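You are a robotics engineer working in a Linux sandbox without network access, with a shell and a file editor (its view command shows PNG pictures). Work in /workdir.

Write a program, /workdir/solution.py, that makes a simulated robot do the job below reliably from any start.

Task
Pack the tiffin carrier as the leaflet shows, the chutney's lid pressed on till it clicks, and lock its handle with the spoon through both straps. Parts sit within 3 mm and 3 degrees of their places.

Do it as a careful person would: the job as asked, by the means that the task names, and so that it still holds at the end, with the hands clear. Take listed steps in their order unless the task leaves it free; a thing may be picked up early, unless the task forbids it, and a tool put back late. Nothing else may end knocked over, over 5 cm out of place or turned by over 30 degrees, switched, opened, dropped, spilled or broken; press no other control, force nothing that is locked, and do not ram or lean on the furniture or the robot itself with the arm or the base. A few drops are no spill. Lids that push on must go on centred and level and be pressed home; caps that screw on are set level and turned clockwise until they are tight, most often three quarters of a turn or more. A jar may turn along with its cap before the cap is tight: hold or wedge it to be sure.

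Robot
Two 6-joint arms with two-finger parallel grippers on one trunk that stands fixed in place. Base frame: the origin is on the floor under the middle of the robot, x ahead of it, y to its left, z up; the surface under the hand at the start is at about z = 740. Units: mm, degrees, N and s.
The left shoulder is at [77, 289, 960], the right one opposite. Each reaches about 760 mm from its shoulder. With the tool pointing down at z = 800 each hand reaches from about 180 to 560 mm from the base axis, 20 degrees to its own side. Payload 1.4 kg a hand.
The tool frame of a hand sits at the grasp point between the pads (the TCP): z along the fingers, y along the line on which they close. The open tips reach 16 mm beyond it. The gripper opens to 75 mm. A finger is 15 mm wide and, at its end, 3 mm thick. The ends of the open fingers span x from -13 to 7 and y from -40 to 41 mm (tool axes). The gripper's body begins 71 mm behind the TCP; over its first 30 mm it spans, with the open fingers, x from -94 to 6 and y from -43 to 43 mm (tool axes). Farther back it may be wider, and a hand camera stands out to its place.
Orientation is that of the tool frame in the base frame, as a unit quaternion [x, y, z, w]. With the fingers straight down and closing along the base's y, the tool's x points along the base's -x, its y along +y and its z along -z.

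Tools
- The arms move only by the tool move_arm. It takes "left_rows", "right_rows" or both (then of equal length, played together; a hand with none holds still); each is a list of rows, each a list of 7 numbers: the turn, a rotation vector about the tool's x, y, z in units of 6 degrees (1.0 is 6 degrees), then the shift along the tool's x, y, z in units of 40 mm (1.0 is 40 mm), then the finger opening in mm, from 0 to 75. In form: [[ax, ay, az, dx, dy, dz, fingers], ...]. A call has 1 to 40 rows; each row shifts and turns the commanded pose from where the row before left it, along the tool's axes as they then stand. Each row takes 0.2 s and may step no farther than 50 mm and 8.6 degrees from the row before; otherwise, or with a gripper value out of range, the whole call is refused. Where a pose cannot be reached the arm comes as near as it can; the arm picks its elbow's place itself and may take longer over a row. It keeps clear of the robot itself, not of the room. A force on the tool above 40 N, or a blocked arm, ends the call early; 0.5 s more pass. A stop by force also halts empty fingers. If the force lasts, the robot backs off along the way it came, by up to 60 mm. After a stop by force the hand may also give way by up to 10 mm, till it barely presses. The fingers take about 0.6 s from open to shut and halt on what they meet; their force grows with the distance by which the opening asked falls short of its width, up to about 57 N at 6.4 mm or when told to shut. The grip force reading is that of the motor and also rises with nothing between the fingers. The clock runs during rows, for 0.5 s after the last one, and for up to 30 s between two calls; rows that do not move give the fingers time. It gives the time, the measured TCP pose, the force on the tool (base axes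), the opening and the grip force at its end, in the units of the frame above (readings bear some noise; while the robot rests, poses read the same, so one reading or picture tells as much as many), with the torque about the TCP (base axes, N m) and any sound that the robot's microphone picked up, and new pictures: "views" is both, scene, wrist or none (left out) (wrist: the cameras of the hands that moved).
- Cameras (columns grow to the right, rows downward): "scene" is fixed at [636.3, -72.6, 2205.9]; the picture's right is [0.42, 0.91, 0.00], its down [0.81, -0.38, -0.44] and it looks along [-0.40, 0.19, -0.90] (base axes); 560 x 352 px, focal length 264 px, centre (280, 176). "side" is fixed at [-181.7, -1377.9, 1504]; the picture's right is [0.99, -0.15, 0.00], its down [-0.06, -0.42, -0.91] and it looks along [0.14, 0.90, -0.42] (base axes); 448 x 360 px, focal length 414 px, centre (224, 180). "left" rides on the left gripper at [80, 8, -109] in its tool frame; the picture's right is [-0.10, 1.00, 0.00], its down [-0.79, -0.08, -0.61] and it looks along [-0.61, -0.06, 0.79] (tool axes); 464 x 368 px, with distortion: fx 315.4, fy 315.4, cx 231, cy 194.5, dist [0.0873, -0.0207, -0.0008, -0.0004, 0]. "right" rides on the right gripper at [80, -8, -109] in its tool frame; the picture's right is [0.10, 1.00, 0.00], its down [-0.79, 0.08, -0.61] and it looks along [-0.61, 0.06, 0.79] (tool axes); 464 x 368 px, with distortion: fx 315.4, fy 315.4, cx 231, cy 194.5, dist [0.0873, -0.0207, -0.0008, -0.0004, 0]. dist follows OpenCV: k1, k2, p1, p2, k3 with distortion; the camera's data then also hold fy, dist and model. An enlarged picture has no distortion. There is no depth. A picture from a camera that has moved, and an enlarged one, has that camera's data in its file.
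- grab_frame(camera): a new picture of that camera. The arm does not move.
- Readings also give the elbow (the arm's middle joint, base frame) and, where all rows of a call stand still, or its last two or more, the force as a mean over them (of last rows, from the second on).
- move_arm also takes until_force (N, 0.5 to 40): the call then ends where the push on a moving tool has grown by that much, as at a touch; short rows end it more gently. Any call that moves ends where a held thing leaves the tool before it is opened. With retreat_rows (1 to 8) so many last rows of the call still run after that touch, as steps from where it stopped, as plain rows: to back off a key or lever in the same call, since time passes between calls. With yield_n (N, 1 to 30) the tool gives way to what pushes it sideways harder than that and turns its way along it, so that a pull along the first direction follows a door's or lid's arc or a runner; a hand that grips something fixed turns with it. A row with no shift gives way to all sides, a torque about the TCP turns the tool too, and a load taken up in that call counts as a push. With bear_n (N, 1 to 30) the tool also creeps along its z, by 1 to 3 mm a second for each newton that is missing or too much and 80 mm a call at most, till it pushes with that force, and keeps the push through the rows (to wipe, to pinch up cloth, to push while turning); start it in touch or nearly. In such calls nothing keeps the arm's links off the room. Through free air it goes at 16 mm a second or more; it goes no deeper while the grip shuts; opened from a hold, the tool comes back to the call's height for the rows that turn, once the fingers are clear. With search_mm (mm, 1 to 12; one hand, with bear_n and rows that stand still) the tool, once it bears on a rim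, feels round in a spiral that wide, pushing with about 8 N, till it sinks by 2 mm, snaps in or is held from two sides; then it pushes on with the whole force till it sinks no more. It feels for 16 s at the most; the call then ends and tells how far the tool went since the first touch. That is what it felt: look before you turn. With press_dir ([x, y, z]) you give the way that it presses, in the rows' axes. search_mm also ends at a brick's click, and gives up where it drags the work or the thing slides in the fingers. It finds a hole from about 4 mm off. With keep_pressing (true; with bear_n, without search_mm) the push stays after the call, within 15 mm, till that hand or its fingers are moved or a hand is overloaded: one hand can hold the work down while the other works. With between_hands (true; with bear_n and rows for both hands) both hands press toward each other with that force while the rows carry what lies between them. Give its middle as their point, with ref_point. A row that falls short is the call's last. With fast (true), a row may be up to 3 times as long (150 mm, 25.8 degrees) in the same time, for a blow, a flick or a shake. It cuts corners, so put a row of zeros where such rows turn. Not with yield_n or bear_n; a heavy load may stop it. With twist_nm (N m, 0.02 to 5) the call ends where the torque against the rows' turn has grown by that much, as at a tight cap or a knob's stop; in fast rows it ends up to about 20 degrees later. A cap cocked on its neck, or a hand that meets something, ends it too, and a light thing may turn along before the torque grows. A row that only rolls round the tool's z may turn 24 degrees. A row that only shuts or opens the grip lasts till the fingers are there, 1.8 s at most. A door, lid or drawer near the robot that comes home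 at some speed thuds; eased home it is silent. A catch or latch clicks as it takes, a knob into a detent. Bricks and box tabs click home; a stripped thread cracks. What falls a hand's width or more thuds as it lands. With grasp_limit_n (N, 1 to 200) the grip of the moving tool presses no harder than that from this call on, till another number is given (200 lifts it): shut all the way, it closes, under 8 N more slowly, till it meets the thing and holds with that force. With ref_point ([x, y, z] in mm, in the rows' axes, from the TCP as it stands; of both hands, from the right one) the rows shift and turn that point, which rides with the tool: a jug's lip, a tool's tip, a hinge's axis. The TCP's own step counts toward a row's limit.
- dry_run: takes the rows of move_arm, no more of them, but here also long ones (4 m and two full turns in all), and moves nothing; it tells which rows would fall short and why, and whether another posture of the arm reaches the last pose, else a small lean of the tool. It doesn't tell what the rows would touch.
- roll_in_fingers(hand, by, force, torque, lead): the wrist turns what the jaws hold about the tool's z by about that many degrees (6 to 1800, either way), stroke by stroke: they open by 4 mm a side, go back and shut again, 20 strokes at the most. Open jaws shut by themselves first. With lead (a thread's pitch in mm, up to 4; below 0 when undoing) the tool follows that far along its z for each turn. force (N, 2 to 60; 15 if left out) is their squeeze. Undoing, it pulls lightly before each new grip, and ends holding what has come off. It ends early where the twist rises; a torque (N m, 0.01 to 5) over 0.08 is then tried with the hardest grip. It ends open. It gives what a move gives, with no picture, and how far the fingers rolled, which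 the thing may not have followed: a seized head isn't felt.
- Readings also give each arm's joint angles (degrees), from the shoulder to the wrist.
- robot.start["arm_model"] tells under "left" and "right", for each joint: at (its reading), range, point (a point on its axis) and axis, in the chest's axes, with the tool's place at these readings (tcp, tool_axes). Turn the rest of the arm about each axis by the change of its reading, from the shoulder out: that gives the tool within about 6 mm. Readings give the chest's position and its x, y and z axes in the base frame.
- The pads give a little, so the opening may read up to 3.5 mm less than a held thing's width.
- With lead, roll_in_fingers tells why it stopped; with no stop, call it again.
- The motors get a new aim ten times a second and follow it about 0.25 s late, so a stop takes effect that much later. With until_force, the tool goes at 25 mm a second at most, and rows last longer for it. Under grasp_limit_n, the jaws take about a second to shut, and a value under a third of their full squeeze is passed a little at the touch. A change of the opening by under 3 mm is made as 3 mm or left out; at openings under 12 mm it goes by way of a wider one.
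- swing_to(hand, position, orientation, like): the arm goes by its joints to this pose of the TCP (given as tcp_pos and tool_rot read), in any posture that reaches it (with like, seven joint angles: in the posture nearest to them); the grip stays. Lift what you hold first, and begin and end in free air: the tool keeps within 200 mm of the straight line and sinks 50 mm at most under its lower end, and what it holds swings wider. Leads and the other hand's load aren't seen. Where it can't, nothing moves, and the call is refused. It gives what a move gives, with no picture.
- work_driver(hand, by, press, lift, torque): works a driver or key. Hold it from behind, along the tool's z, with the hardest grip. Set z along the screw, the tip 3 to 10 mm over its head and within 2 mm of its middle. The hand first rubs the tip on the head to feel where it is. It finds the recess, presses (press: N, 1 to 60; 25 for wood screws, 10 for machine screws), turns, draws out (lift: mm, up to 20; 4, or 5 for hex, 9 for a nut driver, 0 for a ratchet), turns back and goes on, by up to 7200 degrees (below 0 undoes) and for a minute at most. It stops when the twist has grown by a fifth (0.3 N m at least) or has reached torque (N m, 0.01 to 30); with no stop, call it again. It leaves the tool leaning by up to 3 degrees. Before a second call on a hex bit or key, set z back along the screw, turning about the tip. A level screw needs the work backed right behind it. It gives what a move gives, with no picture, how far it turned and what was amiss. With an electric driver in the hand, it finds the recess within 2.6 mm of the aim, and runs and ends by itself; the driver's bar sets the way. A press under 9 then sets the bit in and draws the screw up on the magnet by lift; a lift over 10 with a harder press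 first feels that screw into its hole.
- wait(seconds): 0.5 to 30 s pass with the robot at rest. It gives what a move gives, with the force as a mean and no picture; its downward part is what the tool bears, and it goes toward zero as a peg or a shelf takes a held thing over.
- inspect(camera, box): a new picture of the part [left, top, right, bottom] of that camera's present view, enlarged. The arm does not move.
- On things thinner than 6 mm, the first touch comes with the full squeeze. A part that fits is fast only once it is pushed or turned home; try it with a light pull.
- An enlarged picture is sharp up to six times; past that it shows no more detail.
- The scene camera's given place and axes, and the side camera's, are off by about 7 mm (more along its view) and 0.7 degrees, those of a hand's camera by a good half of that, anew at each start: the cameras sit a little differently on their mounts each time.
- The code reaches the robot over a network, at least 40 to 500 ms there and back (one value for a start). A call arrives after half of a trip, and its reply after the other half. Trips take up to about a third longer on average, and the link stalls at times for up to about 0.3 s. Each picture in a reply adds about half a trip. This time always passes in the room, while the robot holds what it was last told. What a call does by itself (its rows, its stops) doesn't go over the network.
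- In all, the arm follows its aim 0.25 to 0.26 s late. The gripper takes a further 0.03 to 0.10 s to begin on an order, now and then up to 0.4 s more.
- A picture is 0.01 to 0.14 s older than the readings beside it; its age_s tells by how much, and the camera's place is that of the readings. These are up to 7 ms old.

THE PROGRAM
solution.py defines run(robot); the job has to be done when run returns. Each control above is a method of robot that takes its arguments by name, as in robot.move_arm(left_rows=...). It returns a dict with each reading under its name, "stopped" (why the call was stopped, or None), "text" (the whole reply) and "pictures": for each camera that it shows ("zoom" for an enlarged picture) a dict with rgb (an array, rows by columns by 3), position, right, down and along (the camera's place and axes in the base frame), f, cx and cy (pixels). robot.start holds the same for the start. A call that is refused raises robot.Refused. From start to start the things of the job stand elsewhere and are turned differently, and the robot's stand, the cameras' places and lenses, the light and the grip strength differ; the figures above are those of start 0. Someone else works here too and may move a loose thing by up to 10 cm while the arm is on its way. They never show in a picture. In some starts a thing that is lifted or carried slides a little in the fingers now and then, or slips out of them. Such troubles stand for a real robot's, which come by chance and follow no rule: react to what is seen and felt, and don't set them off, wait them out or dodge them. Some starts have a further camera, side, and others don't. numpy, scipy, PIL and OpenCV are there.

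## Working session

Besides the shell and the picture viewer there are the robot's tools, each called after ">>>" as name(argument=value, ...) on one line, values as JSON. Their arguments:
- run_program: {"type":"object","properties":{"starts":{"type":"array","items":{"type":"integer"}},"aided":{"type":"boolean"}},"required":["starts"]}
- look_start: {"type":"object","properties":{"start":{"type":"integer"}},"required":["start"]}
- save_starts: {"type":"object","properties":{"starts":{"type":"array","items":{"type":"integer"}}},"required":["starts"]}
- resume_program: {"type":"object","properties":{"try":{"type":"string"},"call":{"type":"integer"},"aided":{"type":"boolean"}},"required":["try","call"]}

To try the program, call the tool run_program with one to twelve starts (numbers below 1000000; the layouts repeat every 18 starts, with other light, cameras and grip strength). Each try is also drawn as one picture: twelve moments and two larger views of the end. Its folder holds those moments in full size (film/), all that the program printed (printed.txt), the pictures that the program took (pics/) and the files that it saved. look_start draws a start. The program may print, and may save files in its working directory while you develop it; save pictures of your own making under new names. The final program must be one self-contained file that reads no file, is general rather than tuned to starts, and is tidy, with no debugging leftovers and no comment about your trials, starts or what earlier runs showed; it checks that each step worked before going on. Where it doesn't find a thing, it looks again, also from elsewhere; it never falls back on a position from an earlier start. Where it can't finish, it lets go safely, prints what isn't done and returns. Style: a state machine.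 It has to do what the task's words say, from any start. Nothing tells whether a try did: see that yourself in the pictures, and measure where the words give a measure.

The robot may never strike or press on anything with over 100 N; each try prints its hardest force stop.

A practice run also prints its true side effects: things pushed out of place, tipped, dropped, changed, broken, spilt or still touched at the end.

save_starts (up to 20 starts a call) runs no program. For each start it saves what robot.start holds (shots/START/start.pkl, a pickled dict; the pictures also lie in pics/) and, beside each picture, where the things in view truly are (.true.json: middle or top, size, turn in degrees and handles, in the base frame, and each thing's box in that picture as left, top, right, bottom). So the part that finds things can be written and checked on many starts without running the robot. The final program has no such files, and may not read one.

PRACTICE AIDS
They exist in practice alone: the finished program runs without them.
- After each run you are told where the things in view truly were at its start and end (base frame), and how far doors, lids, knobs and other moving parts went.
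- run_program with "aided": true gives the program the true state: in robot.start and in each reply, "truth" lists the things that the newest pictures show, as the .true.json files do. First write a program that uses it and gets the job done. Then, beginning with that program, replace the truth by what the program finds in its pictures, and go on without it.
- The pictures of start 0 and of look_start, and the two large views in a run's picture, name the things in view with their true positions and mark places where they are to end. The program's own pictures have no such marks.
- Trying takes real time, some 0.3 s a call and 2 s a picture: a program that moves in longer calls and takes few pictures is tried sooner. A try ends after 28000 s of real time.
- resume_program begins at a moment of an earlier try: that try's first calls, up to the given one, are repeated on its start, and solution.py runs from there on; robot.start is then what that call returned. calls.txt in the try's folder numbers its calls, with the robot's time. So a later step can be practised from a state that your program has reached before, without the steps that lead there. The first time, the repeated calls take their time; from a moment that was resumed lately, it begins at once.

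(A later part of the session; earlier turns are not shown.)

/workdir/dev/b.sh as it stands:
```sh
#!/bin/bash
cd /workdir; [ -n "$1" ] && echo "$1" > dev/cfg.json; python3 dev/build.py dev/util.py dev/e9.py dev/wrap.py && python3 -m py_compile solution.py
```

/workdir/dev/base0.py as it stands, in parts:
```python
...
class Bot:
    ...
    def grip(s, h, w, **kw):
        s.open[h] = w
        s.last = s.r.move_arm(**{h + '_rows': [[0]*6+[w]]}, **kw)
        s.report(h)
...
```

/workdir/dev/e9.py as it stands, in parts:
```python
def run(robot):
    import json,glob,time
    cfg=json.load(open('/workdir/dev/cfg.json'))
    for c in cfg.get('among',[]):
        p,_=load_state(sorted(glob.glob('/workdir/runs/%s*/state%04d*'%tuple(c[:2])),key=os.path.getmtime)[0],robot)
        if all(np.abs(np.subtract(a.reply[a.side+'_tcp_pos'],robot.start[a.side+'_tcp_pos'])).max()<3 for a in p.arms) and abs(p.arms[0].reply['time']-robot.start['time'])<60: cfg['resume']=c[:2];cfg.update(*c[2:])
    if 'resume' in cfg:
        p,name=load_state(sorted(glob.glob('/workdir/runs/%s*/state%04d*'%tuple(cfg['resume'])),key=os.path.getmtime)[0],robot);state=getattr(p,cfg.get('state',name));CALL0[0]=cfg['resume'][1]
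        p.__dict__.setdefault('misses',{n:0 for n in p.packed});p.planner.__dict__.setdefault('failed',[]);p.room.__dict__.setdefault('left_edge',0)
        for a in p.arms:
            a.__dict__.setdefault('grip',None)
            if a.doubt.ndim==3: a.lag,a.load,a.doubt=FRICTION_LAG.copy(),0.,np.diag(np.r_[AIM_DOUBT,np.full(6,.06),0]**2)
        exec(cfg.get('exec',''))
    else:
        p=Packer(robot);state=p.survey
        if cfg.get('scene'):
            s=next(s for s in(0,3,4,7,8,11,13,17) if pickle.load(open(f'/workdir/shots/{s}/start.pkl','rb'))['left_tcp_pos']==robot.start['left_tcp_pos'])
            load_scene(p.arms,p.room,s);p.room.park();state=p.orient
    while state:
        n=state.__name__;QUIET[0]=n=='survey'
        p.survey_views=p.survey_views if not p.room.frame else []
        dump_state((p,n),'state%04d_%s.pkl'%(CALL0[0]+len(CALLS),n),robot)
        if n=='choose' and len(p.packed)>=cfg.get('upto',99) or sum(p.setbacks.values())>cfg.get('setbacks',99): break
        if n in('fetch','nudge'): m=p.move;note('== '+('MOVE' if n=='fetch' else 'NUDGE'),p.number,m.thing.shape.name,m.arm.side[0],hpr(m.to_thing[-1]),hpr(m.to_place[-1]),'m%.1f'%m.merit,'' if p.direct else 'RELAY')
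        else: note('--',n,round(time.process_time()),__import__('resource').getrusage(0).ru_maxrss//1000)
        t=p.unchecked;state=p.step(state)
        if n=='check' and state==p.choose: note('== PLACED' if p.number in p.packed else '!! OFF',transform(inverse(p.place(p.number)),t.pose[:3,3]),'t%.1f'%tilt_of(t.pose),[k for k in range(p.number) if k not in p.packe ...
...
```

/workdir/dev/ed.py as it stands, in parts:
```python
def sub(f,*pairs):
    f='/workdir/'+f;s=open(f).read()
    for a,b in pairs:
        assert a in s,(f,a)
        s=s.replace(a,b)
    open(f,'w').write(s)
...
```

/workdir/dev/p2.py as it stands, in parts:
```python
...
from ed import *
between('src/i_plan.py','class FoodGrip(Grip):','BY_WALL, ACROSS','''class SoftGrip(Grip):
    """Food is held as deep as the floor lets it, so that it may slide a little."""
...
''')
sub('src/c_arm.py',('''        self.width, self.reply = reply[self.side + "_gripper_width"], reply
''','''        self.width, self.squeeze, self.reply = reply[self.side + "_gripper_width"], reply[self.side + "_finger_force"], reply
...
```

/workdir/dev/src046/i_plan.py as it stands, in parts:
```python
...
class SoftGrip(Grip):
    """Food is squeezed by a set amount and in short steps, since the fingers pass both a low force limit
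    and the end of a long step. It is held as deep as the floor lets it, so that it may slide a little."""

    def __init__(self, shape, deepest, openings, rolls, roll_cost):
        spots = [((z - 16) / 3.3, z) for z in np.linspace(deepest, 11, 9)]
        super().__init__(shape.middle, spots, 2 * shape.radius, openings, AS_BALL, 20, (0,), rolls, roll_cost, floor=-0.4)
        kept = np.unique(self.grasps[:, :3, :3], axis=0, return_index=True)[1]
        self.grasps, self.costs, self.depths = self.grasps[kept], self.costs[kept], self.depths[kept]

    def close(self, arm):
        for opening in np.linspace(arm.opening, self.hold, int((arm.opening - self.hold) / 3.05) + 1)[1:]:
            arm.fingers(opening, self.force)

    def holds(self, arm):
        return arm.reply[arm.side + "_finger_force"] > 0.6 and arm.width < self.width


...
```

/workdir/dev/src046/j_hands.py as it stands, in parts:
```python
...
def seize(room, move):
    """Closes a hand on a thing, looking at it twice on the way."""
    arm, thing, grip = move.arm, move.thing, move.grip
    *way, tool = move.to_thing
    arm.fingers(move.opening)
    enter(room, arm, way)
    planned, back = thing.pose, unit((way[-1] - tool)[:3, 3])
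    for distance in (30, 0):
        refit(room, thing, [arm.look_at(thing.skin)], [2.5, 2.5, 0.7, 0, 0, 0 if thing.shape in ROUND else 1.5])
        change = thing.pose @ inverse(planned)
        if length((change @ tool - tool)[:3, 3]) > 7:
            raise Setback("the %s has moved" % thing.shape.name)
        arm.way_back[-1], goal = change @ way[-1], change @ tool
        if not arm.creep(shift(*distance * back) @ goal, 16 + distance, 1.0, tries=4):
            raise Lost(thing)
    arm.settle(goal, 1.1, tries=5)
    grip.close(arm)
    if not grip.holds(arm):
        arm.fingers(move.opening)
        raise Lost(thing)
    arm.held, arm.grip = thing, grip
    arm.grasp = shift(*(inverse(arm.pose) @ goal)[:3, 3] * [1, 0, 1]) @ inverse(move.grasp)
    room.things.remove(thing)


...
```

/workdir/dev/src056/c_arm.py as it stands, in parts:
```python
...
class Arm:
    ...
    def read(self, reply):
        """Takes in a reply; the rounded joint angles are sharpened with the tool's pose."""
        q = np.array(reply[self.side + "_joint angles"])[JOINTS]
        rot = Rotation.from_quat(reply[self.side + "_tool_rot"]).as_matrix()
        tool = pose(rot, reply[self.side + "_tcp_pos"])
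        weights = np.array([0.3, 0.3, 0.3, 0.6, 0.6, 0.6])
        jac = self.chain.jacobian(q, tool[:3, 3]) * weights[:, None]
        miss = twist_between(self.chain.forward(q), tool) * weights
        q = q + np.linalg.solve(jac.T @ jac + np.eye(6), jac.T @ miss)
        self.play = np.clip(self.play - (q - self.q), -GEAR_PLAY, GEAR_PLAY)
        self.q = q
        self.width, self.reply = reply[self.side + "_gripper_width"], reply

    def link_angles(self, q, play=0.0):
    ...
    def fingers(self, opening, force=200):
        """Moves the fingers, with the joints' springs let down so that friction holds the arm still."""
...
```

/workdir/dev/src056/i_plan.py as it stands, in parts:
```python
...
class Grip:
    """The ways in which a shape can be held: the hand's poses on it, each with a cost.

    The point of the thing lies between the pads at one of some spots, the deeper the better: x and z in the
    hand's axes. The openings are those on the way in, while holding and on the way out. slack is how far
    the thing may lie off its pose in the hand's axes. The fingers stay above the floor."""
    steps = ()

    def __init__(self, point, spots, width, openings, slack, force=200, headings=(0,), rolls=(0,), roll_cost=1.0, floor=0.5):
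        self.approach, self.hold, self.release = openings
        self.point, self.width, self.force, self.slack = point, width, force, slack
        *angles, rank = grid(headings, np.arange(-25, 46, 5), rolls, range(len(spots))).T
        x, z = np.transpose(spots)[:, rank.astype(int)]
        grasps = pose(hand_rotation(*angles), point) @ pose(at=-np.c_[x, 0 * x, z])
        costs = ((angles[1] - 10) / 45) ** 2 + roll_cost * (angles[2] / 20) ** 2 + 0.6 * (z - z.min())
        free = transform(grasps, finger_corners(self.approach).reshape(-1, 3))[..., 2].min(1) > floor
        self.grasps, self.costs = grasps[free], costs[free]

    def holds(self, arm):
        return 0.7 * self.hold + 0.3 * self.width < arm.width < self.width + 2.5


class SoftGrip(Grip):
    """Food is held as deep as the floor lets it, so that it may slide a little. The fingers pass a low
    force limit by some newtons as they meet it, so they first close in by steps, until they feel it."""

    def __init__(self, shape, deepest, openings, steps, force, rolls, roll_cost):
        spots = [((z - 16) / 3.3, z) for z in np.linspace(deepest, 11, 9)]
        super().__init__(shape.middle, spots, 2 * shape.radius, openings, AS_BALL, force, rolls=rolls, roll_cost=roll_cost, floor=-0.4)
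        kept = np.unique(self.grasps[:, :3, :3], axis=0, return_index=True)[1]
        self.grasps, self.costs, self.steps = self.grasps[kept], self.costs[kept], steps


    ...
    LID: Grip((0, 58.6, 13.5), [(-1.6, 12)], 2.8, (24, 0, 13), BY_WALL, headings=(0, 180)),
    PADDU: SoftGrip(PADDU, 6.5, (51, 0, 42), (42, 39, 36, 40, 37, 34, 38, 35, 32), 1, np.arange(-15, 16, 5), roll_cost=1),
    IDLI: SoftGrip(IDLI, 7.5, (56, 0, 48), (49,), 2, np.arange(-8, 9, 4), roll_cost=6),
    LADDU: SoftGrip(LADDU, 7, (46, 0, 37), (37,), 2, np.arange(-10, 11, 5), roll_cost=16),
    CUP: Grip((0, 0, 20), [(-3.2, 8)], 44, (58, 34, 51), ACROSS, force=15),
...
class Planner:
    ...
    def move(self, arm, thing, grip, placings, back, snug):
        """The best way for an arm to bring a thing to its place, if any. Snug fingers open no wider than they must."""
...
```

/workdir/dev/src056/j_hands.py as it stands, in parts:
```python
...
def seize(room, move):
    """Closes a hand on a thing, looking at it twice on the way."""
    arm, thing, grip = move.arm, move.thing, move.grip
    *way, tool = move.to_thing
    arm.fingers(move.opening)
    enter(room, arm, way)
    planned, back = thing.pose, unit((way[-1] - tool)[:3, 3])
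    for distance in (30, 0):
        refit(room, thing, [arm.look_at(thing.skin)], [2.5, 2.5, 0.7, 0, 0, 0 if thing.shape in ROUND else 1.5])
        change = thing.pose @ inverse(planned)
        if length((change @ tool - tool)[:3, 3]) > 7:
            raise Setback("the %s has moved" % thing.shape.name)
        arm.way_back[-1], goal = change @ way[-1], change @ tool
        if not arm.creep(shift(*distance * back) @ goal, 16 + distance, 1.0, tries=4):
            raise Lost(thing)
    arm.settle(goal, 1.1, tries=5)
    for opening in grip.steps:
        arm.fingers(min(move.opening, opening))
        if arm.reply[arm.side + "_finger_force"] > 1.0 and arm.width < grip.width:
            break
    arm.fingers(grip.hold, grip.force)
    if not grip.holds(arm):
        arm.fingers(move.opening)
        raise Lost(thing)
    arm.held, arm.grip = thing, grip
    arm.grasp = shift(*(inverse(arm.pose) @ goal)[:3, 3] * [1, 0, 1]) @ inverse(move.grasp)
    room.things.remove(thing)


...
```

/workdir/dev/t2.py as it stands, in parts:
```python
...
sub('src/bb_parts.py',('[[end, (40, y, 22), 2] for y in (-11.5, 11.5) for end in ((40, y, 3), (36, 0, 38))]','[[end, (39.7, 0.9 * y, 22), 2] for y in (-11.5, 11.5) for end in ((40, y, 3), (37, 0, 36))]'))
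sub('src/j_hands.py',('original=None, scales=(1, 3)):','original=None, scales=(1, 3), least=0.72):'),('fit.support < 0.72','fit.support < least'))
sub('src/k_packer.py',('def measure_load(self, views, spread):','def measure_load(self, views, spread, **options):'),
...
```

```bash
cd /workdir && cat dev/ed.py && cat > /tmp/e.py <<'E'
import sys; sys.path.insert(0,'/workdir/dev')
from ed import *
sub('src/i_plan.py',
('''The fingers stay above the floor."""
    steps = ()
''','''The fingers stay above the floor."""
'''),
('''        return 0.7 * self.hold + 0.3 * self.width < arm.width < self.width + 2.5
''','''        return 0.7 * self.hold + 0.3 * self.width < arm.width < self.width + 2.5

    def close(self, arm):
        arm.fingers(self.hold, self.force)
'''),
('''so that it may slide a little. The fingers pass a low
    force limit by some newtons as they meet it, so they first close in by steps, until they feel it."""

    def __init__(self, shape, deepest, openings, steps, force, rolls, roll_cost):''','''so that it may slide a little."""

    def __init__(self, shape, deepest, openings, force, most_force, rolls, roll_cost):'''),
('''self.grasps, self.costs, self.steps = self.grasps[kept], self.costs[kept], steps
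''','''self.grasps, self.costs, self.most_force = self.grasps[kept], self.costs[kept], most_force

    def close(self, arm):
        """The fingers may pass a low force limit as they meet the food. They then let go before it keeps a dent."""
        clear = min(arm.opening, self.width + 3.5)
        for _ in range(5):
            arm.fingers(clear)
            super().close(arm)
            if not self.holds(arm) or arm.squeeze < self.most_force and arm.width > self.width - 6.5:
                break
'''),
('(42, 39, 36, 40, 37, 34, 38, 35, 32), 1,','1, 5,'),('(49,), 2,','2, 7,'),('(37,), 2,','2, 7,'))
sub('src/j_hands.py',('''    for opening in grip.steps:
        arm.fingers(min(move.opening, opening))
        if arm.reply[arm.side + "_finger_force"] > 1.0 and arm.width < grip.width:
            break
    arm.fingers(grip.hold, grip.force)
''','''    grip.close(arm)
'''))
sub('src/c_arm.py',('''        self.q = q
        self.width, self.reply = reply[self.side + "_gripper_width"], reply
''','''        self.q, self.reply = q, reply
        self.width, self.squeeze = reply[self.side + "_gripper_width"], reply[self.side + "_finger_force"]
'''))
E
python3 /tmp/e.py; cat src/k_packer.py
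```

```text
def sub(f,*pairs):
    f='/workdir/'+f;s=open(f).read()
    for a,b in pairs:
        assert a in s,(f,a)
        s=s.replace(a,b)
    open(f,'w').write(s)
def between(f,a,b,new):
    f='/workdir/'+f;s=open(f).read();i=s.index(a);j=s.index(b,i+1) if b else len(s)
    open(f,'w').write(s[:i]+new+s[j:])
# ----------------------------------------------------------------------------------------------
# The job
# ----------------------------------------------------------------------------------------------

class Step(NamedTuple):
    """A part's place on the last part of some shape, with x along the spoon toward its bowl."""
    shape: Shape
    base: Shape
    offset: tuple


LEAFLET = [
    Step(TIN, FRAME, (0, 0, 3)),
    *(Step(PADDU, TIN, (x, y, 5)) for y in (-22.6, 22.6) for x in (-22.9, 22.9)),
    Step(TIN, TIN, (0, 0, 42)),
    *(Step(IDLI, TIN, (x, y, 5)) for x, y in ((-25.7, -14.8), (25.7, -14.8), (0, 29.7))),
    Step(TIN, TIN, (0, 0, 42)),
    Step(CUP, TIN, (0, 18, 5)),
    *(Step(LADDU, TIN, (x, -24, 5)) for x in (-24, 24)),
    Step(CAP, CUP, (0, 0, 19.5)),
    Step(LID, TIN, (0, 0, 42)),
    Step(HANDLE, FRAME, (0, 0, 146)),
    Step(SPOON, FRAME, (0, 0, 150)),
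]
CUP_STEP, CAP_STEP = ([step.shape for step in LEAFLET].index(shape) for shape in (CUP, CAP))
KIT = {FRAME: 1, TIN: 3, LID: 1, HANDLE: 1, REST: 1, SPOON: 1, CUP: 1, CAP: 1, PADDU: 4, LADDU: 2, IDLI: 3}
MOST_SETBACKS = 8     # at one step
MOST_PLACINGS = 5     # of a part that lies only a little off its place
MOST_MISS = 2.4       # by which a part is left off its place where the hand has hardly room
HOVER = 8.0           # height over its place at which a part is lined up
SPOON_TIP = np.array([-90, 0, 1.5])


class Packer:
    """The state machine. Each state is a method that returns the next one."""

    def __init__(self, robot):
        self.robot, self.arms = robot, [Arm(robot, side) for side in ("left", "right")]
        self.room = Room(self.arms)
        self.planner = Planner(self.room)
        self.packed, self.misses, self.missing, self.survey_views = {}, {}, [], []
        self.number, self.move, self.direct, self.goal, self.way = 0, None, True, None, None
        self.setbacks, self.placings, self.relays = Counter(), Counter(), Counter()
        self.clicked, self.unchecked = False, None

    # The carrier

    def base(self, number):
        """The part on which another one lies, or a stand-in where that part belongs."""
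        below = [n for n in range(number) if LEAFLET[n].shape is LEAFLET[number].base]
        if not below:
            return self.room.frame
        return self.packed.get(below[-1]) or Thing(LEAFLET[number].base, self.place(below[-1]))

    def place(self, number):
        """A part's place; halfway between where its base and the frame would have it."""
        frame, base = self.room.frame.pose, self.base(number)
        middle = base.pose[:3, 3] + (frame - base.pose)[:3, 3] * [0.5, 0.5, 0]
        if base.shape is CUP:
            middle = (self.place(CUP_STEP) if self.clicked else base.pose)[:3, 3]
        return pose(frame[:3, :3], middle) @ shift(*LEAFLET[number].offset)

    def target(self):
        return self.place(self.number)

    def miss(self, number, part):
        """How far a part is off its place. What matters most for one that nests is that it is all the way down."""
        x, y, z = (part.pose - self.place(number))[:3, 3]
        off = (0.75 * x, 0.75 * y, 1.3 * z) if part.shape in (TIN, LID) else (x, y, max(abs(z) - 1.5, 0))
        return max(length(np.array(off)), 1.2 * tilt_of(part.pose))

    def slides(self, shape):
        """Whether nothing guides a part into its place. The lid, once pressed on, moves with its cup."""
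        return shape in CONTENTS and (shape is not CAP or self.clicked)

    def parts(self):
        return [self.room.frame, *self.packed.values()]

    def top(self):
        """The uppermost of frame, tins and lid."""
        return max((part for part in self.parts() if part.shape in (FRAME, TIN, LID)), key=lambda part: part.pose[2, 3])

    def shift_carrier(self, change):
        for thing in [thing for thing in self.room.things if self.room.on_carrier(thing.pose)]:
            thing.pose = change @ thing.pose

    def carrier_shift(self, view, turned_by):
        """How far from where it is thought to be a view shows the carrier."""
        part = self.top() if LEAFLET[self.number].shape in CONTENTS or view.arm.held else self.room.frame
        seen = Thing(part.shape, part.pose)
        try:
            refit(self.room, seen, [view], [2.5, 2.5, 1, 0, 0, turned_by * (part.shape is FRAME)], original=part)
        except Lost:
            raise Lost(self.room.frame) from None
        return shift(*(seen.pose - part.pose)[:3, 3])

    def align(self, views, turned_by):
        """Corrects where views were taken from, so that they agree about the carrier."""
        for view in views:
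            back = inverse(self.carrier_shift(view, turned_by))
            view.pose, view.hand = back @ view.pose, back @ view.hand

    def measure_carrier(self, views):
        """Takes the carrier to stand where the first view shows it."""
        change = self.carrier_shift(views[0], turned_by=1.5)
        self.shift_carrier(change)
        self.align(views[1:], turned_by=1.5)
        if len(views) > 1 and LEAFLET[self.number].shape not in CONTENTS or length(change[:2, 3]) > 5:
            refit(self.room, self.room.frame, views, [0.7, 0.7, 0, 0, 0, 1.5])

    def landmarks(self):
        """The points of the carrier that matter for the present step."""
        shape, top = LEAFLET[self.number].shape, self.top()
        rim = transform(top.pose, 60 * around(24) + top.shape.rings[-1][3] * EZ)
        straps = transform(self.room.frame.pose, grid([-63.5, 63.5], [-11, 11], np.linspace(150, FRAME.top, 6)))
        return np.vstack([rim, straps]) if shape not in CONTENTS else rim

    # States

    def run(self):
        state = self.survey
        while state:
            state = self.step(state)

    def step(self, state):
        try:
            return state()
        except (Setback, self.robot.Refused) as setback:
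            print("Setback:", setback)
            self.setbacks[self.number] += 1
            if isinstance(setback, Lost):
                self.forget(setback.thing)
            if state in (self.fetch, self.nudge):
                self.planner.failed.append(self.move.to_thing[-1])
            if state == self.lower or state == self.bring and not self.direct:
                self.planner.failed.append(self.way[-1])
            return self.recover if self.setbacks[self.number] < 2 * MOST_SETBACKS else self.give_up

    def survey(self):
        """Calibrates the arms and finds everything on the table."""
        room, views = self.room, self.survey_views
        views += room.tour(with_leaflet=True)
        calibration = Calibration(self.arms, views)
        calibration.solve()
        for arm in self.arms:
            arm.table_colour = table_colour([view for view in views if view.arm is arm])
        things, leaflet = [], find_leaflet(calibration.points, room.rng)
        for shape, count in KIT.items():
            known, near = [leaflet, *things], things[0].pose[:3, 3] if things and shape is not TIN else None
            things += find(shape, views, known, likely_poses(shape, views, known), count, near)
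            if not things:
                raise Setback("the frame is not to be seen")
        level = levelling(things)
        for arm in self.arms:
            arm.levelling = level
        room.fixtures[1] = leaflet
        room.add([Thing(t.shape, upright(transform(level, t.pose[:3, 3]), heading_of(t.pose[:3, 0]))) for t in things])
        room.frame, room.floor, room.bare = room.things[0], TABLE_Z, bare_spots(views, room.things)
        self.missing = [(shape, None) for shape, count in KIT.items() if shape is not REST
                        for _ in range(count - sum(thing.shape is shape for thing in things))]
        views.clear()
        return self.orient

    def orient(self):
        """Settles from which of its two like sides the carrier is to take the spoon."""
        def ease_of(at):
            place, spoon = at @ shift(*LEAFLET[-1].offset), Thing(SPOON, at)
            back = self.room.way_off(SPOON, place)
            return max(self.planner.placings(arm, [spoon], GRIPS[SPOON], place, back)[0].max() for arm in self.arms) - 1.5 * at[1, 0]

        self.room.frame.pose = max(turned(FRAME, self.room.frame.pose, 180), key=ease_of)
        return self.choose

    def choose(self):
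        """Turns to the first step that is not done; of like food, the nearest place comes first."""
        waiting = [n for n in range(len(LEAFLET)) if n not in self.packed]
        if self.missing or self.unchecked:
            return self.search if self.missing else self.check
        self.room.park()
        if CAP_STEP in self.packed and not self.clicked:
            return self.press
        if not waiting:
            return self.report
        alike = itertools.takewhile(lambda n: LEAFLET[n].shape is LEAFLET[waiting[0]].shape, waiting)
        self.number = min(alike, key=lambda n: self.place(n)[0, 3])
        return self.plan if self.placings[self.number] <= 2 * MOST_PLACINGS else self.give_up

    def plan(self):
        """Plans the step's move. A part that is nearly in its place is nudged, where that is likely to help."""
        shape, place = LEAFLET[self.number].shape, self.target()
        loose = [thing for thing in self.room.things if thing.shape is shape and thing not in self.parts()]
        nearest = min(loose, key=lambda thing: length((thing.pose - place)[:3, 3]))
        miss = self.misses[self.number] = self.miss(self.number, nearest)
        again, close = self.room.on_carrier(nearest.pose), miss < 9 or shape is CAP and self.clicked
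        sliding = again and self.slides(shape)
        nudging = sliding and self.planner.nudging(nearest)
        good_enough = sliding and miss < min(MOST_MISS, 1.2 - (nudging.merit if nudging else NO_WAY) / 10)
        self.move, self.direct = None, True
        if not (good_enough or close and nudging):
            may_relay = not again and self.relays[self.number] < 2
            self.move, self.direct = self.planner.plan([nearest] if again else loose, place, may_relay)
        if self.move:
            self.way = self.move.to_place
            self.goal = place if self.direct else self.way[-1] @ inverse(self.move.grasp)
            return self.fetch
        if nudging and not good_enough:
            self.move = nudging
            return self.nudge
        if not close:
            raise Lost(nearest)
        self.packed[self.number] = nearest
        return self.choose

    def fetch(self):
        """Picks the thing up and looks how it lies in the hand."""
        room, arm = self.room, self.move.arm
        seize(room, self.move)
        if not room.on_carrier(arm.held.pose):
            arm.glide(shift(z=15) @ arm.pose, step=5)
        leave(arm)
        look_in_hand(room, arm, scales=(0.5, 1, 3))
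        return self.sight if self.direct else self.bring

    def nudge(self):
        """Shifts a part toward its place, as far as the hand has room, without taking it out of its tin."""
        arm, thing = self.move.arm, self.move.thing
        x, y, _ = (self.target() - thing.pose)[:3, 3]
        self.placings[self.number] += 1
        seize(self.room, self.move)
        point, count = arm.grasp[:3, 3], int(np.hypot(x, y) / 5) + 1
        steps = np.linspace([x / count, y / count, 2], [x, y, 2], count)
        goals = pose(at=thing.pose[:3, 3] + steps - transform(arm.pose, point)) @ arm.pose
        gaps = self.room.clearance(goals, arm.grip.release)
        goal = goals[np.logical_and.accumulate(gaps >= min(gaps[0] - 0.5, 0))][-1]
        if count > 1:
            arm.creep(goal, 10, 1, point)
        arm.settle(goal, 0.5, point, loose=EZ)
        return self.release

    def sight(self):
        """Measures the carrier with the hand that is about to put something on it."""
        room, arm, points = self.room, self.move.arm, self.landmarks()
        room.park()
        if arm.held.shape is SPOON:
            view, = room.views_of(points, FROM_ABOVE)
            room.park()
        else:
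            room.travel(arm, room.sighting(arm, self.target() @ inverse(self.goal) @ self.way[0], points))
            view = arm.look_at(points)
        self.measure_carrier([view])
        if arm.held.shape is CAP and not self.clicked:
            refit(room, self.base(self.number), [view], [1.5, 1.5, 0.3, 0, 0, 0])
        change, self.goal = self.target() @ inverse(self.goal), self.target()
        moved = length(twist_between(self.way[-1], change @ self.way[-1])) > 6
        self.way = self.planner.onward(arm, self.goal) if moved else [change @ tool for tool in self.way]
        return self.bring if self.way else self.put_aside

    def put_aside(self):
        """Finds a bare spot for the held thing."""
        arm, self.direct = self.move.arm, False
        for self.goal in self.planner.relay_spots(self.room.loads(), arm):
            self.way = self.planner.onward(arm, self.goal)
            if self.way:
                return self.bring
        raise Setback("there is no spot for the %s" % arm.held.shape.name)

    def bring(self):
        """Brings the held thing to where its straight way into its place begins."""
        room, arm = self.room, self.move.arm
        enter(room, arm, self.way[:-1])
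        threading = self.direct and arm.held.shape is SPOON
        if threading:
            self.watch()
        else:
            look_in_hand(room, arm, scales=(0.3, 1, 3))
        needed = room.letting_go(arm.held.shape, self.goal, hand_for(arm, self.goal, self.way[-1]))
        if length(twist_between(self.way[-1], needed)) > 6:
            raise Setback("the %s has slid in the fingers" % arm.held.shape.name)
        return self.thread if threading else self.lower

    def watch(self):
        """Measures with the other hand's camera how the held thing lies to the carrier."""
        room, (thing,) = self.room, self.room.loads()
        points = np.vstack([self.landmarks(), thinned(thing.skin, 24)])
        if thing.shape is SPOON:
            points = transform(thing.pose, grid(np.r_[-120:-60:10, -60:101:40], [-8, 8], [4, 14]))
        views = room.views_of(points, FROM_ABOVE, FROM_ABOVE if thing.shape in CONTENTS else FROM_BESIDE)
        self.measure_load(views, np.repeat([1.5, 0 if thing.shape.soft else 1.5], 3))
        room.park()

    def measure_load(self, views, spread):
        self.align(views, turned_by=0.3 if self.move.thing.shape is SPOON else 1)
        refit_load(self.room, self.move.arm, views, spread)

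    def lower(self):
        """Lowers the held thing to its place, lining it up just above. Food goes as far down as there
        is room for the fingers."""
        room, arm = self.room, self.move.arm
        shape, point = arm.held.shape, arm.grasp[:3, 3]

        def hand_at(height):
            return shift(z=height) @ hand_for(arm, self.target() if self.direct else self.goal, self.way[-1])

        rise, fall = (self.way[-2:] - hand_at(0))[:, 2, 3]
        hover, into_tin = HOVER + 6 * (shape is CAP), self.direct and shape in CONTENTS
        if into_tin and shape.soft:
            heights = np.linspace(2, fall, 9)
            gaps = room.clearance(np.array([hand_at(height) for height in heights]), arm.grip.release)
            hover = heights[np.minimum(gaps, 2.5).argmax()]
        arm.way_back[-1] = hand_at(rise)
        watched = not into_tin or self.placings[self.number] or grazing((self.way[-1] @ arm.mount)[:3, 3], self.way[-1][:3, 3])
        if self.direct and watched:
            self.watch()
        self.placings[self.number] += self.direct
        arm.glide(hand_at(rise - 6))
        arm.settle(hand_at(rise - 6), 0.8, point, loose=EZ)
        if not arm.creep(hand_at(hover), 20, 1.1, point):
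            raise Setback("the %s is held up" % shape.name)
        if into_tin and not watched:
            self.measure_carrier([arm.look_at(self.landmarks())])
        arm.settle(hand_at(hover), 0.5, point, tries=10, loose=EZ)
        if not (into_tin and shape.soft):
            arm.creep(hand_at(0 if shape.soft else -1.5), 20, 1, point, tries=1)
        return self.release

    def release(self):
        """Opens the fingers and draws them straight up, away from what they held."""
        arm, (thing,) = self.move.arm, self.room.loads()
        level = (self.target() if self.direct else self.goal)[2, 3]
        thing.pose = upright([*transform(thing.pose, thing.shape.middle * EZ)[:2], level], heading_of(thing.pose[:3, 0]))
        self.room.things.append(thing)
        arm.held, self.unchecked = None, thing if self.direct else None
        self.relays[self.number] += not self.direct
        rise = 40 if thing.shape is SPOON else (arm.way_back[-1] - arm.pose)[2, 3]
        arm.way_back[0 if thing.shape is SPOON else -1:] = [shift(z=rise) @ arm.pose]
        arm.fingers(arm.grip.release)
        leave(arm)
        arm.fingers(75)
        if thing.shape is SPOON and not self.direct:
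            self.forget(thing)
        return self.choose

    def thread(self):
        """Pushes the spoon through the straps' holes. It keeps sagging in the fingers, so the other
        hand watches its tip all the way into each hole."""
        room, arm = self.room, self.move.arm

        def advance(tip_x, height=3.0):
            goal = self.target() @ shift(tip_x - SPOON_TIP[0], 0, height) @ inverse(arm.grasp)
            return arm.creep(goal, 20, 1.0, transform(arm.grasp, SPOON_TIP))

        def line_up(tip_x, points, aligned):
            for _ in range(6):
                advance(tip_x)
                view = room.look(aligned.arm, points)
                view.pose, view.hand = aligned.pose, aligned.hand
                refit_load(room, arm, [view], [0.3, 0.3, 0.3, 0.1, 0.6, 0.1], scales=[1])
                tip = transform(inverse(self.target()) @ arm.pose @ arm.grasp, SPOON_TIP)
                if np.all(np.abs(tip - [tip_x, 0, SPOON_TIP[2] + 3]) < [2.5, 2, 1.2]):
                    break

        self.placings[self.number] += 1
        for face, stops in ((64.8, (16, 4)), (-62.2, (10, 4))):
            points = transform(self.target(), grid(face + np.arange(-10, 31, 8), [-13, 0, 13], [7]))
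            for _ in range(4):
                advance(face + stops[0])
                views = room.views_of(points, FROM_ABOVE, FROM_BESIDE)
                self.measure_load(views, [1, 0.5, 0.5, 0.5, 1.2, 0.5])
                for stop in stops:
                    line_up(face + stop, points, views[-1])
                if advance(face - 6):
                    break
            else:
                raise Setback("the spoon is held up")
            room.park()
        advance(SPOON_TIP[0], 1.5)
        arm.settle(shift(z=1) @ self.target() @ inverse(arm.grasp), 0.7, tries=6)
        return self.release

    def press(self):
        """Presses on the middle of the chutney's lid, harder and harder, until it clicks."""
        room, cap = self.room, self.packed[CAP_STEP]
        way, arm = self.planner.pressing(cap)
        if not way:
            raise Setback("no hand can press on the chutney's lid")
        planned = cap.pose
        arm.fingers(0, 10)
        enter(room, arm, way[:-1])
        refit(room, cap, [arm.look_at(cap.skin)], [1.5, 1.5, 1, 0, 0, 0])
        touch = cap.pose @ inverse(planned) @ way[-1]
        point = transform(inverse(touch) @ cap.pose, CAP.top * EZ)
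        arm.creep(shift(z=6) @ touch, 30, 0.8, point, tries=8)
        arm.glide(touch, step=3)
        rest, self.unchecked = arm.q, self.packed.pop(CAP_STEP)
        for force in range(4, 38, 3):
            arm.bear(rest, point, -force * EZ)
            self.clicked = any(sound in arm.reply["text"] for sound in ("click", "snap"))
            if self.clicked:
                break
        arm.bear(rest, point, 0 * EZ)
        leave(arm)
        arm.fingers(75)
        if not self.clicked:
            raise Setback("the chutney's lid has not clicked")
        return self.check

    def check(self):
        """Looks where the thing has come to lie, and whether those beside it still are in their places."""
        room, thing = self.room, self.unchecked
        parts = {n: t for n, t in self.packed.items() if thing.shape in CONTENTS and t.pose[2, 3] > self.top().pose[2, 3]}
        parts[self.number] = thing
        covered = parts.pop(CUP_STEP, None) if CAP_STEP in parts else None
        tops = [thinned(t.skin[t.shape.skin[:, 2] > 0.7 * t.shape.top], 12) for t in parts.values()]
        views = room.views_of(np.vstack([self.landmarks(), *tops]), FROM_ABOVE, FROM_ABOVE)
        self.measure_carrier(views)
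        for part in reversed(parts.values()):
            rise, tilt = (1, 0) if part.shape.soft else (1.5, 1.5)
            seen = refit(room, part, views, [2, 2, rise, tilt, tilt, 0 if part.shape in ROUND else 1.5])
            if part is thing and not seen:
                raise Setback("the %s is hidden" % thing.shape.name)
        if covered and self.clicked:
            covered.pose = parts[CAP_STEP].pose @ inverse(shift(*LEAFLET[CAP_STEP].offset))
        self.packed[self.number], self.unchecked = thing, None
        for number, part in parts.items():
            placings, fresh = self.placings[number], part is thing and self.slides(part.shape)
            allowed = 6 if placings >= MOST_PLACINGS else 1.45 + 0.15 * placings if fresh else MOST_MISS
            self.misses[number] = self.miss(number, part)
            if self.misses[number] > allowed:
                del self.packed[number]
        return self.choose

    def forget(self, thing):
        """Notes that a thing has to be looked for. If it was packed, what was to follow it has to wait."""
        if thing in self.room.things:
            self.missing += [(thing.shape, thing.pose[:3, 3])] * (thing.shape is not REST)
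            if thing is not self.room.frame:
                self.room.things.remove(thing)
                self.direct = self.direct and thing not in self.parts()
                self.packed = {number: part for number, part in self.packed.items() if part is not thing}
                self.unchecked = None if thing is self.unchecked else self.unchecked

    def recover(self):
        """Backs the hands out, sees what they still hold, and takes the job up again."""
        for arm in self.arms:
            if arm.held:
                arm.fingers(arm.opening, arm.grip.force)
                if not arm.grip.holds(arm):
                    self.missing.append((arm.held.shape, transform(arm.pose, arm.grasp[:3, 3])))
                    arm.fingers(arm.grip.release)
                    arm.held = None
            leave(arm)
            if not arm.held and arm.opening < 75:
                arm.fingers(75)
        count = self.setbacks[self.number]
        if self.room.loads():
            if self.missing:
                return self.search
            with suppress(Setback):
                self.room.park()
            self.goal = self.target()
            self.way = self.direct and count % 3 and count < MOST_SETBACKS and self.planner.onward(self.move.arm, self.goal)
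            return self.sight if self.way else self.put_aside
        if count >= MOST_SETBACKS:
            return self.give_up
        return self.survey if not self.room.frame else self.choose if count % 3 else self.review

    def review(self):
        """Looks over the whole table for loose things that are no longer where they were."""
        room = self.room
        with room.keeping_above(TIN.top):
            views = room.tour(with_leaflet=False)
        for thing in [thing for thing in room.things if not room.on_carrier(thing.pose)]:
            try:
                refit(room, thing, best_views(views, thing, 6), [2, 2, 1, 0, 0, 0 if thing.shape in ROUND else 1.5])
            except Lost:
                self.forget(thing)
        return self.choose

    def look_around(self, spot, level, radius, shape):
        """Views of the surroundings of a spot, from well above whatever may stand there, and their area."""
        with self.room.keeping_above(max(shape.top, TIN.top)):
            views = self.room.views_of(np.r_[spot[:2], level + shape.top / 2] + radius * around(16), *[FROM_ABOVE] * 3)
        return views, spot[:2] + np.array([[-1], [1]]) * (radius + shape.radius + 40)

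    def search(self):
        """Looks for a thing around where it last was and in the carrier, then all over the table, then at what resembles it."""
        room, (shape, last) = self.room, self.missing[-1]
        if shape is FRAME:
            return self.search_carrier
        known, top, wanted = [room.fixtures[1], *room.things], self.top(), shape is LEAFLET[self.number].shape

        def near(spot):
            views, area = self.look_around(spot, TABLE_Z, 110, shape)
            guesses = likely_poses(shape, views, known, area)
            return find(shape, views, known, guesses, near=None if shape is TIN else room.frame.middle, lost=True)

        def in_carrier():
            level = top.pose[2, 3] + 5 if shape in CONTENTS else self.target()[2, 3]
            views, area = self.look_around(top.middle, level, 55, shape)
            guesses = [(0.25, self.target())] * wanted
            guesses += likely_poses(shape, views, known, area, [level + rise for rise in (0, 10, 20, 30)])
            return find(shape, views, known, [guess for guess in guesses if room.on_carrier(guess[1])], lost=True)

        found = last is not None and (near(last) or in_carrier())
        if not found:
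            with room.keeping_above(TIN.top):
                views = room.tour(with_leaflet=False)
            for _, guess in likely_poses(shape, views, known, WHOLE_TABLE)[:5]:
                found = found or near(transform(guess, shape.middle))
        if not found:
            raise Setback("the %s is not to be seen" % shape.name)
        room.add(found)
        self.missing.pop()
        if wanted and self.miss(self.number, found[0]) < 6:
            self.unchecked = found[0]
        unmoved = last is not None and length(found[0].pose[:3, 3] - last) < 8 and not room.on_carrier(found[0].pose)
        return self.recover if room.loads() else self.review if unmoved and self.setbacks[self.number] else self.choose

    def search_carrier(self):
        room, top, old = self.room, self.top(), self.room.frame.pose
        views, area = self.look_around(room.frame.middle, TABLE_Z, 130, FRAME)
        others = [thing for thing in room.things if not room.on_carrier(thing.pose)]
        new = find_carrier((top.pose - old)[2, 3] + top.shape.rings[-1][3], views, others, area)
        if new is None:
            raise Setback("the carrier is not to be seen")
        self.shift_carrier(max(turned(FRAME, new, 180), key=lambda at: at[:3, 0] @ old[:3, 0]) @ inverse(old))
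        self.missing.pop()
        return self.recover if room.loads() else self.choose

    def give_up(self):
        """Sets down what a hand still holds, right below where it is."""
        for arm in self.arms:
            if arm.held:
                raised, height = arm.pose, self.room.loads()[0].skin[:, 2].min() - TABLE_Z
                with suppress(Setback, self.robot.Refused):
                    arm.creep(shift(z=-height) @ raised, 10, 3, tries=0)
                with suppress(Setback, self.robot.Refused):
                    arm.fingers(arm.grip.approach)
                    arm.glide(raised)
                arm.held = None
        return self.report

    def report(self):
        undone = [step.shape.name + (" off its place" if number in self.packed else " not packed")
                  for number, step in enumerate(LEAFLET) if number not in self.packed or self.misses[number] > 3]
        undone += ["chutney lid not pressed on"] * (not self.clicked)
        print("Not done: " + ", ".join(undone) if undone else "The carrier is packed and locked.")


def run(robot):
    Packer(robot).run()
```

```bash
cd /workdir && cp -r src dev/src058 && dev/b.sh '{"setbacks":10}'; cat dev/build.py; awk 'length>130' src/*.py | wc -l;  awk 'length>120' src/*.py | wc -l; python3 -m pyflakes --version
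```

```text
import sys,glob
s=''.join(open(f).read() for f in sorted(glob.glob('/workdir/src/*.py')))
open('/workdir/dev/lib.py','w').write(s)
if sys.argv[1:]!=['-']:
    open('/workdir/solution.py','w').write(s.rstrip('\n')+'\n'+''.join('\n\n'+open(f).read() for f in sys.argv[1:]))
3
17
python3.13: No module named pyflakes
```

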